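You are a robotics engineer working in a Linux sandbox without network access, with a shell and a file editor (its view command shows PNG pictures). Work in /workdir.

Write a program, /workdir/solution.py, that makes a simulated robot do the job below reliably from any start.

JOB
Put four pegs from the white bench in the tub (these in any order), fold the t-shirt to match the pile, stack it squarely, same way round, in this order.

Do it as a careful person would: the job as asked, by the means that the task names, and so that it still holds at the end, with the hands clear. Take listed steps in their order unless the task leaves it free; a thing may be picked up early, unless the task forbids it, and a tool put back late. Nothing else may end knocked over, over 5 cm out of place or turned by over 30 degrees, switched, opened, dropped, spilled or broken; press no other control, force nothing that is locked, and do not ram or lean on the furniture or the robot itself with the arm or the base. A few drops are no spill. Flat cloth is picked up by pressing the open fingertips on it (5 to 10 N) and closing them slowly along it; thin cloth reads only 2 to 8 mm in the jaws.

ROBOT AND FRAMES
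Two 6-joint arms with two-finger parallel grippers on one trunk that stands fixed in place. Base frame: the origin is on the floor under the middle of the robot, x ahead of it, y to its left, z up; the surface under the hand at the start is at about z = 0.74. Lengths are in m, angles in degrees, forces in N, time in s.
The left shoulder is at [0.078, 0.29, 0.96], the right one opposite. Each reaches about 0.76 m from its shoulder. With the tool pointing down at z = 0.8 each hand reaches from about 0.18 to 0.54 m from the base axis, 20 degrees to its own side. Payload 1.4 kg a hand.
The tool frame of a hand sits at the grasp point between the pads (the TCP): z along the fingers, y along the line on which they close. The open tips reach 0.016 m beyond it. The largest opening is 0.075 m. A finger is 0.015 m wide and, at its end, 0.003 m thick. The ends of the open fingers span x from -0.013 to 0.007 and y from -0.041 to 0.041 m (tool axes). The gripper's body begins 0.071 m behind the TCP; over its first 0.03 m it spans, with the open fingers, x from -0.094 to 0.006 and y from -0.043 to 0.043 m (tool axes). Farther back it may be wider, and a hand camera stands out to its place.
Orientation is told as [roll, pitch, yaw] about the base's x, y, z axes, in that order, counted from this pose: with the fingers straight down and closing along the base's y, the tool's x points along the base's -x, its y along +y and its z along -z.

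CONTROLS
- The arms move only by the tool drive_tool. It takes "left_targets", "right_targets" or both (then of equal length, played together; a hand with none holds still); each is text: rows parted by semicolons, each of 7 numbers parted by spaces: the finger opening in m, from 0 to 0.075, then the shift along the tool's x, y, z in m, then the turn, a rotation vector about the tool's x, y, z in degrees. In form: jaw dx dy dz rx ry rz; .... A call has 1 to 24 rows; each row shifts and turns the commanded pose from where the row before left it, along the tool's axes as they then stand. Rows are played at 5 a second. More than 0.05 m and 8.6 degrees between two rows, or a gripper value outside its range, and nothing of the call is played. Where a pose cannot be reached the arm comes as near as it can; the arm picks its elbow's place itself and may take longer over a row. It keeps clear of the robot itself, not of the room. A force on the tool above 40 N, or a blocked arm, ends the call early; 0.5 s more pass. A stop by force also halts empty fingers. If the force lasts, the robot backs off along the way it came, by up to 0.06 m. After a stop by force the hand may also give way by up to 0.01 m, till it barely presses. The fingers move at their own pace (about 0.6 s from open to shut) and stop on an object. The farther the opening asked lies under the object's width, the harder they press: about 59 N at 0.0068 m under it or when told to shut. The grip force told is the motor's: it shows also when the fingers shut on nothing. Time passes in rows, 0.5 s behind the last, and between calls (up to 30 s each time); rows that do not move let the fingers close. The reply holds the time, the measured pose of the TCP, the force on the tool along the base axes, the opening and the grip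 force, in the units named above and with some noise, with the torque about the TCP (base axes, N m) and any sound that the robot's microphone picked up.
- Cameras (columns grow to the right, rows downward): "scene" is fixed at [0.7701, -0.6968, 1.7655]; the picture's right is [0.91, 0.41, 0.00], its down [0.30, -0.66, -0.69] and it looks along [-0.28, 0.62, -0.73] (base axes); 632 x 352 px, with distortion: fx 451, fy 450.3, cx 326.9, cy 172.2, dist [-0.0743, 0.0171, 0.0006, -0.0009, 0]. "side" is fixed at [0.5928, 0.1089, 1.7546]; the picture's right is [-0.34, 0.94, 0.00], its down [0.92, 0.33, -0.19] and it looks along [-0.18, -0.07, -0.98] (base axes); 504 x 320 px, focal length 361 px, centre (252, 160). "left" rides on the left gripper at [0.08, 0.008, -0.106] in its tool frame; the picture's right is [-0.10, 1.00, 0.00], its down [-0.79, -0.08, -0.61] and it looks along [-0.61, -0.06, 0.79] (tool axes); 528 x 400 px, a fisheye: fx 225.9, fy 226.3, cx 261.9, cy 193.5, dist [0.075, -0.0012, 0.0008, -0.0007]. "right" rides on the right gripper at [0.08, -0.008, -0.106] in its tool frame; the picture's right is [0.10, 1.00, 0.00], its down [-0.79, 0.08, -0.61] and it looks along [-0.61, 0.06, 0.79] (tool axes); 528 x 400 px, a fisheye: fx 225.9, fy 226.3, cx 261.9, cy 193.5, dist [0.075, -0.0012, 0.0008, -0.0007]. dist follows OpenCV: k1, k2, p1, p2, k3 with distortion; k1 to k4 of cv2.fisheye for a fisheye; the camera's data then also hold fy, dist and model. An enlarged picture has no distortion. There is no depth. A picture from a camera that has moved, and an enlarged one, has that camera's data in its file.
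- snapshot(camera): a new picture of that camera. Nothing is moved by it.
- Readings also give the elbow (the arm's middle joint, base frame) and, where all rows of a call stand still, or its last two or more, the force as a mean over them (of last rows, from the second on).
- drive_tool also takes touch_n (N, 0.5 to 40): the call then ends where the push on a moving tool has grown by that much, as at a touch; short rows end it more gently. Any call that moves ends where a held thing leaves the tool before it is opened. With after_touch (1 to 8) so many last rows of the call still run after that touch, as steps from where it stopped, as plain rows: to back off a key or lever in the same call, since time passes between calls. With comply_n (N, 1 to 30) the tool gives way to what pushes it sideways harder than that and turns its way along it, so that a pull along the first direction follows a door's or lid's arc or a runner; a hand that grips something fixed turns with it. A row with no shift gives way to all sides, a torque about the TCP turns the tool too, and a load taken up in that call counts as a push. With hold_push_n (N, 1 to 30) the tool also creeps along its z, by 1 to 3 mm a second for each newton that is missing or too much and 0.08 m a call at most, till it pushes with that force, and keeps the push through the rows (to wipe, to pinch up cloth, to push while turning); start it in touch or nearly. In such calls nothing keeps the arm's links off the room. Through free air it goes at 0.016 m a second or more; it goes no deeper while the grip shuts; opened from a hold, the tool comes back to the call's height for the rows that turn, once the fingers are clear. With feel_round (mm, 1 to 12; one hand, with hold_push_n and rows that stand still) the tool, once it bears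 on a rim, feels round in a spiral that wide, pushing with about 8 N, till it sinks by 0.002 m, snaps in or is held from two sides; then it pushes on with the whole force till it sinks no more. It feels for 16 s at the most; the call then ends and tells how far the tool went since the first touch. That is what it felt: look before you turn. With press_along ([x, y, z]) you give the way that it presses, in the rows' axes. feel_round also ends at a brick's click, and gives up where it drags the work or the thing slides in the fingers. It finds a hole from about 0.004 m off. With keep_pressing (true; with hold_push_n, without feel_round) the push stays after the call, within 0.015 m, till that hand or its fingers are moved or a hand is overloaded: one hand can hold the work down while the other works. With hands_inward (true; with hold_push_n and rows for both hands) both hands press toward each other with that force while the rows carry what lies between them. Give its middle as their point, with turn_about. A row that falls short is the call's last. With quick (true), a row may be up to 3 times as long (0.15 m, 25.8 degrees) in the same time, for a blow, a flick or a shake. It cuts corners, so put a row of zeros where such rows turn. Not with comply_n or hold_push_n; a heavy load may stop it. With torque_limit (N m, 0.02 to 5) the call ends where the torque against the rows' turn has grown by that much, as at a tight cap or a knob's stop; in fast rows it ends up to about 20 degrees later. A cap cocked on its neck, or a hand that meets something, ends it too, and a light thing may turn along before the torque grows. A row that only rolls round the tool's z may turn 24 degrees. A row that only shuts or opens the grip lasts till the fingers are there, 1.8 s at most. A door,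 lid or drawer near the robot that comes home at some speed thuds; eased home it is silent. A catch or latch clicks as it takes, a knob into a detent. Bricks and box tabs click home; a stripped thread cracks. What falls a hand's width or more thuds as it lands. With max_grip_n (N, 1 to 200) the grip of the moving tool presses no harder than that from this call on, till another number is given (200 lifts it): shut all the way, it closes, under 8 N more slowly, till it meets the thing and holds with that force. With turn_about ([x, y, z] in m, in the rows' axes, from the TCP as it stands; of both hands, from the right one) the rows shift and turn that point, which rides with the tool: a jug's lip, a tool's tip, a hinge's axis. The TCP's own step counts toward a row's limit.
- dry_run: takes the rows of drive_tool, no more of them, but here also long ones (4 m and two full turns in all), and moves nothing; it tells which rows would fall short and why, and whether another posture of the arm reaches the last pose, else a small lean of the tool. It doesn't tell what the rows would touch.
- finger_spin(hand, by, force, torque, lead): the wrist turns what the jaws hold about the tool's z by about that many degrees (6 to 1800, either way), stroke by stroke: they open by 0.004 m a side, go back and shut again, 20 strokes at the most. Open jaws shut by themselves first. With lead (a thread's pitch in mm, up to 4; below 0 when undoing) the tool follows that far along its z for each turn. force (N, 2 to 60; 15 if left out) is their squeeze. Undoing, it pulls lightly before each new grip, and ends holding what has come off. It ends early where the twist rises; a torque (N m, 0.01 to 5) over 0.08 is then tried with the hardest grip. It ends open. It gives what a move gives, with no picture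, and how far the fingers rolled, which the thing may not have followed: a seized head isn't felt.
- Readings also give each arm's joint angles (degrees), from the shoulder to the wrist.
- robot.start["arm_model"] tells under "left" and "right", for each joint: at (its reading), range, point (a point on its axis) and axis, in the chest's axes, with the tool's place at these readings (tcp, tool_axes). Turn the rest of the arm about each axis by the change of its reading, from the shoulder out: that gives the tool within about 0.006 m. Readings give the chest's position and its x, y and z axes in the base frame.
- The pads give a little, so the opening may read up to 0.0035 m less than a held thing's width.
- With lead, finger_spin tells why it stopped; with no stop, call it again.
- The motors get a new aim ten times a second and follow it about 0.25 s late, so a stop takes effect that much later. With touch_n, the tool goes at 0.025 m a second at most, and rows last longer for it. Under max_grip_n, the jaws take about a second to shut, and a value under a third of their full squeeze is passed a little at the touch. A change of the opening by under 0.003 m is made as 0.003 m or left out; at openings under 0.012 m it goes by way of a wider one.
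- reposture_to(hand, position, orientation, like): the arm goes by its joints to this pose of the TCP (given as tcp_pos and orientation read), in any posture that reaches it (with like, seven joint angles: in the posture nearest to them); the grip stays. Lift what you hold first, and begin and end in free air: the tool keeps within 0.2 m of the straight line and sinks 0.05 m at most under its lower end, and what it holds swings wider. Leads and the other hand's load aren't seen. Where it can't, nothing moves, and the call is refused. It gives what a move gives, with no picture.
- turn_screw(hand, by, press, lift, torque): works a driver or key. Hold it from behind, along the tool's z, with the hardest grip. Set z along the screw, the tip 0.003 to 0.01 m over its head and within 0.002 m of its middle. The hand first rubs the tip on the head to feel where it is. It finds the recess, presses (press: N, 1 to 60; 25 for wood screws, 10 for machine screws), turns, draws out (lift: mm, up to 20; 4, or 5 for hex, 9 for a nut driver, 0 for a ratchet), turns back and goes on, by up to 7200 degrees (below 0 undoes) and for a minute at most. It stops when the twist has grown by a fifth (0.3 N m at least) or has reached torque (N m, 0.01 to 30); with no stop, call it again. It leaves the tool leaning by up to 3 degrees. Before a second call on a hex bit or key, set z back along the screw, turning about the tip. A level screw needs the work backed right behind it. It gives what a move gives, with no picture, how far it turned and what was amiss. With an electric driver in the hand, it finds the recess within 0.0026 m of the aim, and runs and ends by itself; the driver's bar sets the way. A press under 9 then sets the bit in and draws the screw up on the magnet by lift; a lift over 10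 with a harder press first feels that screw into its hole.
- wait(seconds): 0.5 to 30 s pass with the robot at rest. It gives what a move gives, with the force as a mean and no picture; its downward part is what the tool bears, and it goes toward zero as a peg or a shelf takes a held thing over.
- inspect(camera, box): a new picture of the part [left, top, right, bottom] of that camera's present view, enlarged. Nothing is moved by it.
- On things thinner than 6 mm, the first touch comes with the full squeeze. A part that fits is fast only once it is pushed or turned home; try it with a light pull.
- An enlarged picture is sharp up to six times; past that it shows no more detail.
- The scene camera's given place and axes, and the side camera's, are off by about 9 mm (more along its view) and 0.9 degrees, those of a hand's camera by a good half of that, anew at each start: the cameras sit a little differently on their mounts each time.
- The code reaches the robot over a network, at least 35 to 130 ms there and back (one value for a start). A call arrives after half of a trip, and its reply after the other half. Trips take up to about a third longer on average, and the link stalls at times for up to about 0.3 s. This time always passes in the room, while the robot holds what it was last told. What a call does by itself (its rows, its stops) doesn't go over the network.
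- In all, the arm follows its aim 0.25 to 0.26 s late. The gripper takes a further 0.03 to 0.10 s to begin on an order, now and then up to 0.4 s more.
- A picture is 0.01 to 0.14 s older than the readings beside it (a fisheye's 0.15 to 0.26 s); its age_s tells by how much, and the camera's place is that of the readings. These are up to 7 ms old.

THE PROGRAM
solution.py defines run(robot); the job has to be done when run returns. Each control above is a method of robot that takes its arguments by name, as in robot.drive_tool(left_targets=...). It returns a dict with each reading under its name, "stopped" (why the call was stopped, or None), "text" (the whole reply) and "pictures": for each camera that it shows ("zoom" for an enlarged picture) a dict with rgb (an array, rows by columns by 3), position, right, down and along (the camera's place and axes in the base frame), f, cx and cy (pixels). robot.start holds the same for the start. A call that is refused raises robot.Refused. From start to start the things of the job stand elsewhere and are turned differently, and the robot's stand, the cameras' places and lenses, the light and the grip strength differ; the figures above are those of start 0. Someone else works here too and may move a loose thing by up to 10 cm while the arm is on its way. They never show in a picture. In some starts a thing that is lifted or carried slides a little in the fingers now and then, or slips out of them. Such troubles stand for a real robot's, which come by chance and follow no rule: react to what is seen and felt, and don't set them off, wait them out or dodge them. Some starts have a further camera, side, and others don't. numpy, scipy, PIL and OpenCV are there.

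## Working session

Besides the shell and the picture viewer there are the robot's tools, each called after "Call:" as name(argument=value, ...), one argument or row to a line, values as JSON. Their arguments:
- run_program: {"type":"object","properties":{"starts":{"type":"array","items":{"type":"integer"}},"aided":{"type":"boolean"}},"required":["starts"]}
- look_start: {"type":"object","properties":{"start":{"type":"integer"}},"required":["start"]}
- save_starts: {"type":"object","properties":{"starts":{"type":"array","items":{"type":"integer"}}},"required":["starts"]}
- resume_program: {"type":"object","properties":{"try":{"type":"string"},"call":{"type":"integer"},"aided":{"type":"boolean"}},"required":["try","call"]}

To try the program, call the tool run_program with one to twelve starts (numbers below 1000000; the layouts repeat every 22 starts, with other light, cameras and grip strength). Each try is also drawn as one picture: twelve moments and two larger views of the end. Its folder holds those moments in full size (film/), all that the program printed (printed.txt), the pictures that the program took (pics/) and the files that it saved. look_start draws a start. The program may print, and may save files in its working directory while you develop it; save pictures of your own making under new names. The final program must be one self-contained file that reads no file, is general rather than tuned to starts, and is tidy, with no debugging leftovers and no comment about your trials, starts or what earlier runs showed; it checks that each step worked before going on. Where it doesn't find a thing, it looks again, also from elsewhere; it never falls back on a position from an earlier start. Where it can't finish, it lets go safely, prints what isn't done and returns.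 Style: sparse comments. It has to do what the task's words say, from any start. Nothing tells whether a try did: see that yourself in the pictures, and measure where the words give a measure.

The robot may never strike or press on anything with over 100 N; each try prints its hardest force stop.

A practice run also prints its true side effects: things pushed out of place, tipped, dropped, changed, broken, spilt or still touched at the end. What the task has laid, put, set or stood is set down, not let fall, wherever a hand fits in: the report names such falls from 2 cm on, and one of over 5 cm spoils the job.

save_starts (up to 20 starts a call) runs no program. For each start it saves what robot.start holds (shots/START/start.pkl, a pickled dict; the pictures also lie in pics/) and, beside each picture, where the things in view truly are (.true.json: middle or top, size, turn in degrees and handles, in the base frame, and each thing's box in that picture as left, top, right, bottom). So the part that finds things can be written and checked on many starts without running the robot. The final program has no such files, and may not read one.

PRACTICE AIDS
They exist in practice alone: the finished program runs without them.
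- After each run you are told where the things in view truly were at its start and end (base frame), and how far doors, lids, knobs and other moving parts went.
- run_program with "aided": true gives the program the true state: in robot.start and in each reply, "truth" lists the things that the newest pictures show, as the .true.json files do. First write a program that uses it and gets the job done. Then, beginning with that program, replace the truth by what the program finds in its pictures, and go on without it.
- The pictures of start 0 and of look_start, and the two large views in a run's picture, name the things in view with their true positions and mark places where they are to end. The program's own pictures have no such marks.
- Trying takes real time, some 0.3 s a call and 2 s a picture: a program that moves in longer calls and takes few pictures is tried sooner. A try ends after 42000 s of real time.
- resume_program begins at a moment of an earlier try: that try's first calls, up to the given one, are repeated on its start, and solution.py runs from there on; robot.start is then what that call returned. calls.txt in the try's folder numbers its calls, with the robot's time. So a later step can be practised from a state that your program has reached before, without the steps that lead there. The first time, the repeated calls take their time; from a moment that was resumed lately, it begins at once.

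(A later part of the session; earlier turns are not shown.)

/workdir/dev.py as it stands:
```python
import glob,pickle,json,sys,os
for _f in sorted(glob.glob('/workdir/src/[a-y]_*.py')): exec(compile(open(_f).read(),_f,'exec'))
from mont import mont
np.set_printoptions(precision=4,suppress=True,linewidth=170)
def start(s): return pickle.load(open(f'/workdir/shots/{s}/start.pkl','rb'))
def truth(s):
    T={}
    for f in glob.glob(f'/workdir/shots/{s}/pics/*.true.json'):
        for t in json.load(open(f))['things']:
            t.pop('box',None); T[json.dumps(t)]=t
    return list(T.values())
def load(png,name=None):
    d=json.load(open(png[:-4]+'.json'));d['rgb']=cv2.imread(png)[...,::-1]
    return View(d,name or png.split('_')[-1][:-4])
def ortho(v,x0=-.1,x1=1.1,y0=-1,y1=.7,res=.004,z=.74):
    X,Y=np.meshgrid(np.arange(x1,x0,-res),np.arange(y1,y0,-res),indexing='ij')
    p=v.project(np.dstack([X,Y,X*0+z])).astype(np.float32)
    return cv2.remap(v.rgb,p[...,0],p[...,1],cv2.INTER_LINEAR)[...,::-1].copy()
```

Call:
run_program(
  starts=[424,425,426,427,428,429,430,431,432,433,434,435],
)

```text
start 424: the program ran to its end; ended at 304 s after 193 calls; force stops 0; side effects: none; picture: runs/044_start424/film.png
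truly, at the start (base frame, m): peg middle [0.34, 0.488, 0.748], turned -94.0 degrees; peg tub top [0.555, 0.429, 0.744], turned -36.0 degrees; peg middle [0.735, 0.136, 0.748], turned -51.0 degrees; peg middle [0.404, 0.333, 0.748], turned -45.0 degrees; peg middle [0.524, 0.102, 0.748], turned 93.0 degrees; teal t-shirt middle [0.483, -0.054, 0.77], its own corners (two of the hem, then the upper outer ends) [[0.404, -0.041, 0.742], [0.475, -0.084, 0.745], [0.479, -0.14, 0.741], [0.42, 0.03, 0.741]], the middle of its top edge [0.584, -0.07, 0.749], 18% lying open; tub middle [0.555, 0.429, 0.765], turned -36.0 degrees
truly, at the end (base frame, m): peg middle [0.543, 0.419, 0.768], turned -37.0 degrees; peg tub top [0.555, 0.429, 0.744], turned -36.0 degrees; peg middle [0.569, 0.447, 0.752], turned -36.0 degrees; peg middle [0.546, 0.415, 0.752], turned 144.0 degrees; peg middle [0.575, 0.434, 0.768], turned 132.0 degrees; teal t-shirt middle [0.45, -0.444, 0.792], its own corners (two of the hem, then the upper outer ends) [[0.526, -0.385, 0.787], [0.541, -0.5, 0.795], [0.475, -0.435, 0.795], [0.509, -0.466, 0.801]], the middle of its top edge [0.572, -0.429, 0.776], 30% lying open
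The job is done.

start 425: the program ran to its end; ended at 820 s after 464 calls; force stops 0; side effects: none; picture: runs/044_start425/film.png
truly, at the start (base frame, m): peg middle [0.218, 0.11, 0.748], turned -68.0 degrees; peg tub top [0.673, 0.189, 0.744], turned -60.0 degrees; peg middle [0.217, -0.155, 0.748], turned 90.0 degrees; peg middle [0.301, 0.161, 0.748], turned 115.0 degrees; peg middle [0.296, -0.003, 0.748], turned -146.0 degrees; teal t-shirt middle [0.432, -0.172, 0.77], its own corners (two of the hem, then the upper outer ends) [[0.353, -0.185, 0.742], [0.433, -0.203, 0.745], [0.456, -0.255, 0.741], [0.345, -0.113, 0.741]], the middle of its top edge [0.532, -0.154, 0.749], 18% lying open; tub middle [0.673, 0.189, 0.765], turned -60.0 degrees
truly, at the end (base frame, m): peg middle [0.674, 0.2, 0.752], turned 115.0 degrees; peg tub top [0.67, 0.19, 0.744], turned -60.0 degrees; peg middle [0.668, 0.162, 0.752], turned 119.0 degrees; peg middle [0.679, 0.202, 0.768], turned -66.0 degrees; peg middle [0.65, 0.204, 0.766], turned 127.0 degrees; teal t-shirt middle [0.378, -0.571, 0.794], its own corners (two of the hem, then the upper outer ends) [[0.516, -0.528, 0.784], [0.481, -0.683, 0.797], [0.343, -0.584, 0.786], [0.374, -0.582, 0.806]], the middle of its top edge [0.477, -0.622, 0.787], 29% lying open
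The job is done.

start 426: the program ran to its end; ended at 699 s after 403 calls; force stops 0; side effects: none; picture: runs/044_start426/film.png
truly, at the start (base frame, m): peg middle [0.559, -0.026, 0.748], turned 112.0 degrees; peg tub top [0.648, 0.148, 0.744], turned 43.0 degrees; peg middle [0.484, 0.315, 0.748], turned 109.0 degrees; peg middle [0.33, 0.358, 0.748], turned 61.0 degrees; peg middle [0.457, 0.124, 0.748], turned -149.0 degrees; teal t-shirt middle [0.424, -0.178, 0.77], its own corners (two of the hem, then the upper outer ends) [[0.348, -0.206, 0.742], [0.431, -0.208, 0.745], [0.463, -0.255, 0.741], [0.327, -0.137, 0.741]], the middle of its top edge [0.519, -0.142, 0.749], 18% lying open
truly, at the end (base frame, m): peg middle [0.631, 0.163, 0.752], turned -143.0 degrees; peg tub top [0.64, 0.155, 0.744], turned 31.0 degrees; peg middle [0.644, 0.153, 0.752], turned -140.0 degrees; peg middle [0.636, 0.172, 0.768], turned -149.0 degrees; peg middle [0.651, 0.123, 0.751], turned 40.0 degrees; teal t-shirt middle [0.388, -0.614, 0.793], its own corners (two of the hem, then the upper outer ends) [[0.521, -0.626, 0.791], [0.465, -0.694, 0.794], [0.412, -0.58, 0.789], [0.39, -0.643, 0.802]], the middle of its top edge [0.482, -0.669, 0.79], 28% lying open
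The job is done.

start 427: the program ran to its end; ended at 418 s after 255 calls; force stops 0; side effects: none; picture: runs/044_start427/film.png
truly, at the start (base frame, m): peg middle [0.319, 0.027, 0.748], turned -26.0 degrees; peg tub top [0.686, -0.059, 0.744], turned -85.0 degrees; peg middle [0.398, 0.214, 0.748], turned -154.0 degrees; peg middle [0.445, 0.13, 0.748], turned -151.0 degrees; peg middle [0.576, 0.186, 0.748], turned -78.0 degrees; teal t-shirt middle [0.46, -0.12, 0.77], its own corners (two of the hem, then the upper outer ends) [[0.383, -0.142, 0.742], [0.465, -0.15, 0.745], [0.493, -0.2, 0.741], [0.367, -0.071, 0.741]], the middle of its top edge [0.558, -0.091, 0.749], 17% lying open
truly, at the end (base frame, m): peg middle [0.704, -0.067, 0.752], turned 74.0 degrees; peg tub top [0.685, -0.057, 0.744], turned -88.0 degrees; peg middle [0.668, -0.057, 0.752], turned 75.0 degrees; peg middle [0.689, -0.057, 0.751], turned -103.0 degrees; peg middle [0.648, -0.051, 0.752], turned -93.0 degrees; teal t-shirt middle [0.501, -0.592, 0.793], its own corners (two of the hem, then the upper outer ends) [[0.596, -0.512, 0.782], [0.628, -0.65, 0.775], [0.502, -0.573, 0.787], [0.535, -0.604, 0.796]], the middle of its top edge [0.611, -0.572, 0.786], 28% lying open
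Not done: only 3 pegs are known to be in the tub. Last trouble: a movement was stopped (out of reach).

start 428: the program ran to its end; ended at 528 s after 296 calls; force stops 0; side effects: none; picture: runs/044_start428/film.png
truly, at the start (base frame, m): peg middle [0.477, 0.222, 0.748], turned 11.0 degrees; peg tub top [0.41, 0.351, 0.744], turned -150.0 degrees; peg middle [0.573, 0.183, 0.748], turned -109.0 degrees; peg middle [0.485, 0.025, 0.748], turned -48.0 degrees; peg middle [0.683, 0.162, 0.748], turned 150.0 degrees; teal t-shirt middle [0.347, -0.211, 0.77], its own corners (two of the hem, then the upper outer ends) [[0.271, -0.238, 0.742], [0.353, -0.241, 0.745], [0.385, -0.289, 0.741], [0.251, -0.168, 0.741]], the middle of its top edge [0.442, -0.176, 0.749], 17% lying open; tub middle [0.41, 0.351, 0.765], turned -150.0 degrees
truly, at the end (base frame, m): peg middle [0.414, 0.361, 0.752], turned -144.0 degrees; peg tub top [0.414, 0.352, 0.744], turned -150.0 degrees; peg middle [0.432, 0.333, 0.752], turned 33.0 degrees; peg middle [0.402, 0.382, 0.751], turned 24.0 degrees; peg middle [0.425, 0.335, 0.768], turned 30.0 degrees; teal t-shirt middle [0.488, -0.557, 0.794], its own corners (two of the hem, then the upper outer ends) [[0.535, -0.464, 0.786], [0.623, -0.571, 0.799], [0.486, -0.562, 0.787], [0.532, -0.579, 0.791]], the middle of its top edge [0.595, -0.513, 0.789], 28% lying open
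The job is done.

start 429: the program ran to its end; ended at 378 s after 212 calls; force stops 0; side effects: none; picture: runs/044_start429/film.png
truly, at the start (base frame, m): peg middle [0.244, 0.296, 0.748], turned 150.0 degrees; peg tub top [0.685, 0.222, 0.744], turned 113.0 degrees; peg middle [0.375, 0.005, 0.748], turned 139.0 degrees; peg middle [0.563, 0.009, 0.748], turned 5.0 degrees; peg middle [0.373, 0.093, 0.748], turned -137.0 degrees; teal t-shirt middle [0.349, -0.216, 0.77], its own corners (two of the hem, then the upper outer ends) [[0.269, -0.226, 0.742], [0.349, -0.247, 0.745], [0.37, -0.3, 0.741], [0.264, -0.154, 0.741]], the middle of its top edge [0.45, -0.202, 0.749], 18% lying open; tub middle [0.685, 0.222, 0.765], turned 113.0 degrees
truly, at the end (base frame, m): peg middle [0.702, 0.226, 0.752], turned 111.0 degrees; peg tub top [0.684, 0.224, 0.744], turned 113.0 degrees; peg middle [0.666, 0.224, 0.752], turned -59.0 degrees; peg middle [0.699, 0.227, 0.768], turned 112.0 degrees; peg middle [0.673, 0.208, 0.768], turned 111.0 degrees; teal t-shirt middle [0.48, -0.617, 0.794], its own corners (two of the hem, then the upper outer ends) [[0.585, -0.602, 0.788], [0.574, -0.69, 0.795], [0.482, -0.617, 0.786], [0.51, -0.644, 0.804]], the middle of its top edge [0.593, -0.638, 0.791], 27% lying open
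The job is done.

start 430: the program ran to its end; ended at 336 s after 205 calls; force stops 0; side effects: none; picture: runs/044_start430/film.png
truly, at the start (base frame, m): peg middle [0.451, 0.417, 0.748], turned 14.0 degrees; peg tub top [0.674, 0.404, 0.744], turned -63.0 degrees; peg middle [0.368, -0.01, 0.748], turned -106.0 degrees; peg middle [0.518, 0.046, 0.748], turned 26.0 degrees; peg middle [0.46, 0.266, 0.748], turned 150.0 degrees; teal t-shirt middle [0.558, -0.203, 0.77], its own corners (two of the hem, then the upper outer ends) [[0.486, -0.237, 0.742], [0.568, -0.232, 0.745], [0.604, -0.276, 0.741], [0.458, -0.17, 0.741]], the middle of its top edge [0.65, -0.158, 0.749], 18% lying open; tub middle [0.674, 0.404, 0.765], turned -63.0 degrees
truly, at the end (base frame, m): peg middle [0.684, 0.408, 0.752], turned 115.0 degrees; peg tub top [0.672, 0.401, 0.744], turned -64.0 degrees; peg middle [0.663, 0.399, 0.752], turned -70.0 degrees; peg middle [0.679, 0.414, 0.768], turned -60.0 degrees; peg middle [0.656, 0.4, 0.768], turned -58.0 degrees; teal t-shirt middle [0.512, -0.42, 0.794], its own corners (two of the hem, then the upper outer ends) [[0.61, -0.431, 0.791], [0.579, -0.501, 0.794], [0.516, -0.394, 0.79], [0.546, -0.449, 0.799]], the middle of its top edge [0.616, -0.475, 0.788], 28% lying open
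The job is done.

start 431: the program ran to its end; ended at 334 s after 215 calls; force stops 0; side effects: none; picture: runs/044_start431/film.png
truly, at the start (base frame, m): peg middle [0.217, -0.088, 0.748], turned -52.0 degrees; peg tub top [0.477, 0.257, 0.744], turned 16.0 degrees; peg middle [0.431, 0.082, 0.748], turned -149.0 degrees; peg middle [0.177, 0.208, 0.748], turned 81.0 degrees; peg middle [0.694, 0.365, 0.748], turned 64.0 degrees; teal t-shirt middle [0.424, -0.174, 0.77], its own corners (two of the hem, then the upper outer ends) [[0.347, -0.154, 0.742], [0.413, -0.203, 0.745], [0.412, -0.26, 0.741], [0.369, -0.085, 0.741]], the middle of its top edge [0.523, -0.2, 0.749], 18% lying open; tub middle [0.477, 0.257, 0.765], turned 16.0 degrees
truly, at the end (base frame, m): peg middle [0.469, 0.271, 0.768], turned 17.0 degrees; peg tub top [0.478, 0.256, 0.744], turned 16.0 degrees; peg middle [0.477, 0.275, 0.752], turned -158.0 degrees; peg middle [0.48, 0.238, 0.752], turned 21.0 degrees; peg middle [0.477, 0.24, 0.768], turned 12.0 degrees; teal t-shirt middle [0.455, -0.524, 0.793], its own corners (two of the hem, then the upper outer ends) [[0.557, -0.531, 0.788], [0.536, -0.611, 0.794], [0.456, -0.504, 0.787], [0.48, -0.555, 0.797]], the middle of its top edge [0.561, -0.564, 0.789], 28% lying open
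The job is done.

start 432: the program ran to its end; ended at 663 s after 379 calls; force stops 0; side effects: none; picture: runs/044_start432/film.png
truly, at the start (base frame, m): peg middle [0.448, 0.075, 0.748], turned 168.0 degrees; peg tub top [0.644, -0.01, 0.744], turned 59.0 degrees; peg middle [0.385, 0.321, 0.748], turned 37.0 degrees; peg middle [0.732, 0.386, 0.748], turned 105.0 degrees; peg middle [0.264, 0.263, 0.748], turned 12.0 degrees; teal t-shirt middle [0.352, -0.22, 0.77], its own corners (two of the hem, then the upper outer ends) [[0.271, -0.214, 0.742], [0.346, -0.25, 0.745], [0.356, -0.306, 0.741], [0.28, -0.142, 0.741]], the middle of its top edge [0.453, -0.225, 0.749], 18% lying open; tub middle [0.644, -0.01, 0.765], turned 59.0 degrees
truly, at the end (base frame, m): peg middle [0.625, 0.0, 0.768], turned 64.0 degrees; peg tub top [0.638, -0.006, 0.744], turned 59.0 degrees; peg middle [0.652, -0.017, 0.752], turned -127.0 degrees; peg middle [0.622, -0.003, 0.752], turned 54.0 degrees; peg middle [0.654, -0.014, 0.768], turned -122.0 degrees; teal t-shirt middle [0.497, -0.639, 0.793], its own corners (two of the hem, then the upper outer ends) [[0.606, -0.628, 0.788], [0.571, -0.738, 0.799], [0.496, -0.62, 0.789], [0.537, -0.683, 0.791]], the middle of its top edge [0.611, -0.686, 0.785], 28% lying open
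The job is done.

start 433: the program ran to its end; ended at 370 s after 230 calls; force stops 0; side effects: none; picture: runs/044_start433/film.png
truly, at the start (base frame, m): peg middle [0.565, 0.294, 0.748], turned 170.0 degrees; peg tub top [0.761, 0.068, 0.744], turned -17.0 degrees; peg middle [0.361, 0.047, 0.748], turned 40.0 degrees; peg middle [0.551, 0.066, 0.748], turned 102.0 degrees; peg middle [0.455, 0.336, 0.748], turned 171.0 degrees; teal t-shirt middle [0.501, -0.102, 0.77], its own corners (two of the hem, then the upper outer ends) [[0.428, -0.136, 0.742], [0.511, -0.132, 0.745], [0.546, -0.176, 0.741], [0.402, -0.069, 0.741]], the middle of its top edge [0.593, -0.059, 0.749], 18% lying open
truly, at the end (base frame, m): peg middle [0.762, 0.094, 0.752], turned 168.0 degrees; peg tub top [0.759, 0.078, 0.744], turned -17.0 degrees; peg middle [0.765, 0.061, 0.752], turned 165.0 degrees; peg middle [0.763, 0.091, 0.768], turned 164.0 degrees; peg middle [0.757, 0.061, 0.768], turned 165.0 degrees; teal t-shirt middle [0.605, -0.485, 0.794], its own corners (two of the hem, then the upper outer ends) [[0.727, -0.489, 0.787], [0.71, -0.562, 0.793], [0.589, -0.453, 0.787], [0.632, -0.51, 0.792]], the middle of its top edge [0.71, -0.527, 0.789], 27% lying open
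The job is done.

start 434: the program ran to its end; ended at 381 s after 227 calls; force stops 0; side effects: none; picture: runs/044_start434/film.png
truly, at the start (base frame, m): peg middle [0.349, 0.434, 0.748], turned -25.0 degrees; peg tub top [0.57, 0.369, 0.744], turned -135.0 degrees; peg middle [0.734, 0.293, 0.748], turned 153.0 degrees; peg middle [0.551, 0.055, 0.748], turned 107.0 degrees; peg middle [0.362, 0.166, 0.748], turned -164.0 degrees; teal t-shirt middle [0.378, -0.127, 0.77], its own corners (two of the hem, then the upper outer ends) [[0.301, -0.151, 0.742], [0.383, -0.157, 0.745], [0.413, -0.206, 0.741], [0.283, -0.081, 0.741]], the middle of its top edge [0.474, -0.095, 0.749], 18% lying open; tub middle [0.57, 0.369, 0.765], turned -135.0 degrees
truly, at the end (base frame, m): peg middle [0.561, 0.379, 0.752], turned 48.0 degrees; peg tub top [0.57, 0.373, 0.744], turned -134.0 degrees; peg middle [0.585, 0.36, 0.752], turned -130.0 degrees; peg middle [0.559, 0.383, 0.768], turned -136.0 degrees; peg middle [0.585, 0.362, 0.768], turned -137.0 degrees; teal t-shirt middle [0.411, -0.517, 0.793], its own corners (two of the hem, then the upper outer ends) [[0.522, -0.448, 0.783], [0.529, -0.526, 0.799], [0.419, -0.527, 0.786], [0.444, -0.543, 0.797]], the middle of its top edge [0.515, -0.516, 0.804], 28% lying open
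The job is done.

start 435: the program ran to its end; ended at 317 s after 194 calls; force stops 0; side effects: none; picture: runs/044_start435/film.png
truly, at the start (base frame, m): peg middle [0.552, 0.373, 0.748], turned 87.0 degrees; peg tub top [0.746, 0.177, 0.744], turned -152.0 degrees; peg middle [0.335, 0.205, 0.748], turned -42.0 degrees; peg middle [0.353, -0.053, 0.748], turned -7.0 degrees; peg middle [0.352, 0.118, 0.748], turned 28.0 degrees; teal t-shirt middle [0.526, -0.245, 0.77], its own corners (two of the hem, then the upper outer ends) [[0.452, -0.277, 0.742], [0.535, -0.275, 0.745], [0.569, -0.321, 0.741], [0.428, -0.209, 0.741]], the middle of its top edge [0.619, -0.204, 0.749], 18% lying open
truly, at the end (base frame, m): peg middle [0.744, 0.175, 0.752], turned 20.0 degrees; peg tub top [0.74, 0.183, 0.744], turned -153.0 degrees; peg middle [0.727, 0.199, 0.752], turned 25.0 degrees; peg middle [0.743, 0.167, 0.768], turned 30.0 degrees; peg middle [0.733, 0.2, 0.768], turned -139.0 degrees; teal t-shirt middle [0.452, -0.564, 0.793], its own corners (two of the hem, then the upper outer ends) [[0.545, -0.506, 0.787], [0.575, -0.598, 0.798], [0.427, -0.569, 0.786], [0.492, -0.602, 0.794]], the middle of its top edge [0.568, -0.551, 0.789], 27% lying open
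The job is done.
```

```bash
cd /workdir; ls runs | tail -14; cmp solution.py old/solution_tidy_044.py && echo same
cat tmp/fin.py; cat tmp/tb.py
```

```text
043_start517
043_start521
044_start424
044_start425
044_start426
044_start427
044_start428
044_start429
044_start430
044_start431
044_start432
044_start433
044_start434
044_start435
same
exec(open('/workdir/dev.py').read())
R=.001;ims=[];L=[]
def top(v,f,z,h=.2):
    X,Y=np.meshgrid(np.arange(h,-h,-R),np.arange(h,-h,-R),indexing='ij');P=f.world(np.dstack([X,Y]))
    return cv2.remap(v.rgb,v.project(at(P,z)).astype(np.float32),None,cv2.INTER_CUBIC),P
def cloth(im):
    c=cv2.GaussianBlur(im,(0,0),1).astype(float);w=np.median(c[c.min(2)>np.percentile(c.min(2),80)],0);c=c/w
    m=((c[...,0]<.62*c[...,1])&(c[...,1]>.12)).astype(np.uint8);m=cv2.morphologyEx(m,cv2.MORPH_OPEN,np.ones((5,5)))
    m=cv2.morphologyEx(m,cv2.MORPH_CLOSE,np.ones((25,25)))
    return max(cv2.findContours(m,cv2.RETR_EXTERNAL,cv2.CHAIN_APPROX_NONE)[0],key=cv2.contourArea)
def nice(im):
    im=cv2.GaussianBlur(im.astype(np.float32),(0,0),.7);im=im+1.0*(im-cv2.GaussianBlur(im,(0,0),7));n=len(im)//2;g=np.median(im[n-90:n+90,n-90:n+90,1])
    return np.clip(im*165/g,0,255).astype(np.uint8)[...,::-1].copy()
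for d in DIRS:
    F=sorted(glob.glob(d+'/pics/*_right.json'));J=[json.load(open(f)) for f in F];park=np.array(J[-1]['position'])
    o=[(f,j) for f,j in zip(F,J) if np.linalg.norm(j['position']-park)>.03 and j['position'][2]>1.14 and int(f.split('/')[-1][:3])>100]
    k=max(i for i,(f,j) in enumerate(o) if j['position'][1]>-.2)
    a,b=load(o[k-1][0][:-4]+'png'),load(o[-1][0][:-4]+'png')
    f=Frame(np.array(o[k-1][1]['position'][:2])+[.06,0],0)
    im,P=top(a,f,.775,.3);c=cloth(im)[:,0];pts=P[c[:,1],c[:,0]]
    (cx,cy),(w,h),ang=cv2.minAreaRect(np.float32(pts*1000));f=Frame((cx/1000,cy/1000),wrap(ang,90))
    ia,P=top(a,f,.775);ca=cloth(ia);ib,_=top(b,f,.783);cb=cloth(ib)
    ea,eb=[np.r_[c[:,0].min(0),c[:,0].max(0)] for c in (ca,cb)]
    print(d[-3:],f.origin,round(f.yaw),'size',ea[2:]-ea[:2],'overhang L,far,R,near mm',(eb-ea)*[-1,-1,1,1])
    ia,ib=nice(ia),nice(ib);cv2.polylines(ib,[ca],True,(255,0,0))
    ims+=[ia[30:-30,40:-40],ib[30:-30,40:-40]];L+=[d[-3:]+' before',d[-3:]+' after']
mont(ims[:12],4,'/workdir/v/a.png',L[:12]);
if ims[12:]: mont(ims[12:],4,'/workdir/v/b.png',L[12:])
exec(open('/workdir/dev.py').read())
ims=[];L=[]
for d in DIRS:
    best=None
    for f in sorted(glob.glob(d+'/pics/*_left.png'))[-12:]:
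        im=cv2.imread(f);h=cv2.cvtColor(im,cv2.COLOR_BGR2HSV)
        m=((h[...,0]>15)&(h[...,0]<32)&(h[...,1]>150)&(h[...,2]>60)).astype(np.uint8)
        m=cv2.morphologyEx(m,cv2.MORPH_OPEN,np.ones((2,2)));n,l,st,c=cv2.connectedComponentsWithStats(cv2.dilate(m,np.ones((5,5))))
        if n>1:
            k=1+st[1:,4].argmax()
            if best is None or st[k,4]>=.8*best[0]: best=st[k,4],im,st[k],f
    _,im,s,f=best;r=int(max(s[2],s[3])*.62);x,y=s[0]+s[2]//2+r,s[1]+s[3]//2+r
    im=cv2.copyMakeBorder(im,r,r,r,r,0)[y-r:y+r,x-r:x+r];ims.append(cv2.resize(im,(320,320),interpolation=cv2.INTER_CUBIC));L.append(d.split('start')[-1]+' '+f[-12:-9])
mont(ims,4,'/workdir/v/a.png',L)
```

```bash
cd /workdir; export OPENBLAS_NUM_THREADS=1; sed -i 's/c.min(2)>np.percentile/c.min(2)>=np.percentile/' tmp/fin.py; (echo "DIRS=['runs/044_start%d'%s for s in range(424,436)]"; cat tmp/fin.py) | python3 - ; cp v/a.png v/fa.png; cp v/b.png v/fb.png; (echo "DIRS=['runs/044_start%d'%s for s in range(424,436)]"; cat tmp/tb.py) | python3 - ; cp v/a.png v/tb.png; cat tmp/fin2.py
```

```text
424 [ 0.4529 -0.456 ] 15 size [204 228] overhang L,far,R,near mm [21 20 18  7]
425 [ 0.3802 -0.5624] -19 size [204 228] overhang L,far,R,near mm [19 14 10 -6]
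426 [ 0.3848 -0.6218] -29 size [205 228] overhang L,far,R,near mm [16 18 -3 -3]
427 [ 0.4877 -0.5938] 14 size [205 232] overhang L,far,R,near mm [13 23 17  0]
428 [ 0.5003 -0.5525] 32 size [210 234] overhang L,far,R,near mm [ 5 13 19  2]
429 [ 0.4724 -0.6256] 1 size [203 230] overhang L,far,R,near mm [ 9 27  4 -1]
430 [ 0.5051 -0.411 ] -25 size [206 234] overhang L,far,R,near mm [-4 16 23 -5]
431 [ 0.4402 -0.5415] -21 size [210 236] overhang L,far,R,near mm [14 20 -2  1]
432 [ 0.5054 -0.6387] -13 size [206 232] overhang L,far,R,near mm [ 8 24 16  2]
433 [ 0.6275 -0.5044] -8 size [214 245] overhang L,far,R,near mm [15 23  0  1]
434 [ 0.4193 -0.5312] 10 size [210 232] overhang L,far,R,near mm [13 19  1 -1]
435 [ 0.4766 -0.5835] 11 size [210 232] overhang L,far,R,near mm [19 12 -2  6]
exec(open('/workdir/tmp/fin.py').read().split('for d in DIRS')[0])
rows=[];L=[]
def own(v,f,z,yaw0):
    im,P=top(v,f,z,.26);c=cloth(im)[:,0];pts=P[c[:,1],c[:,0]]
    (cx,cy),(w,h),ang=cv2.minAreaRect(np.float32(pts*1000));return Frame((cx/1000,cy/1000),yaw0+wrap(ang-yaw0,90))
for d in DIRS:
    F=sorted(glob.glob(d+'/pics/*_right.json'));J=[json.load(open(f)) for f in F];park=np.array(J[-1]['position'])
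    o=[(f,j) for f,j in zip(F,J) if np.linalg.norm(j['position']-park)>.03 and j['position'][2]>1.14 and int(f.split('/')[-1][:3])>100]
    k=max(i for i,(f,j) in enumerate(o) if j['position'][1]>-.2)
    V_=[load(f[:-4]+'png') for f,j in o[k-1:]]
    f=own(V_[0],Frame(V_[0].pos[:2]+[.06,0],0),.775,0);ia,_=top(V_[0],f,.775);ca=cloth(ia)
    g=own(V_[1],Frame(V_[1].pos[:2]+[.03,.04],0),.75,90);ip,_=top(V_[1],g,.752);cp=cloth(ip);e=np.r_[cp[:,0].min(0),cp[:,0].max(0)]
    print(d[-3:],'packet',g.origin,round(g.yaw),e[2:]-e[:2],'pile',f.origin,round(f.yaw))
    row=[nice(ip)]
    for v in V_[2:4]:
        ib=nice(top(v,f,.792)[0]);cv2.polylines(ib,[cv2.convexHull(ca)],True,(255,0,0));row.append(ib)
    for r in row: cv2.line(r,(200,0),(200,400),(0,0,255))
    row+=[row[0]*0]*(3-len(row))
    rows+=[cv2.resize(r[40:-40,50:-50],None,fx=.75,fy=.75,interpolation=cv2.INTER_AREA) for r in row];L+=[d[-3:],'tow','tug']
mont(rows,6,'/workdir/v/a.png',L)
```

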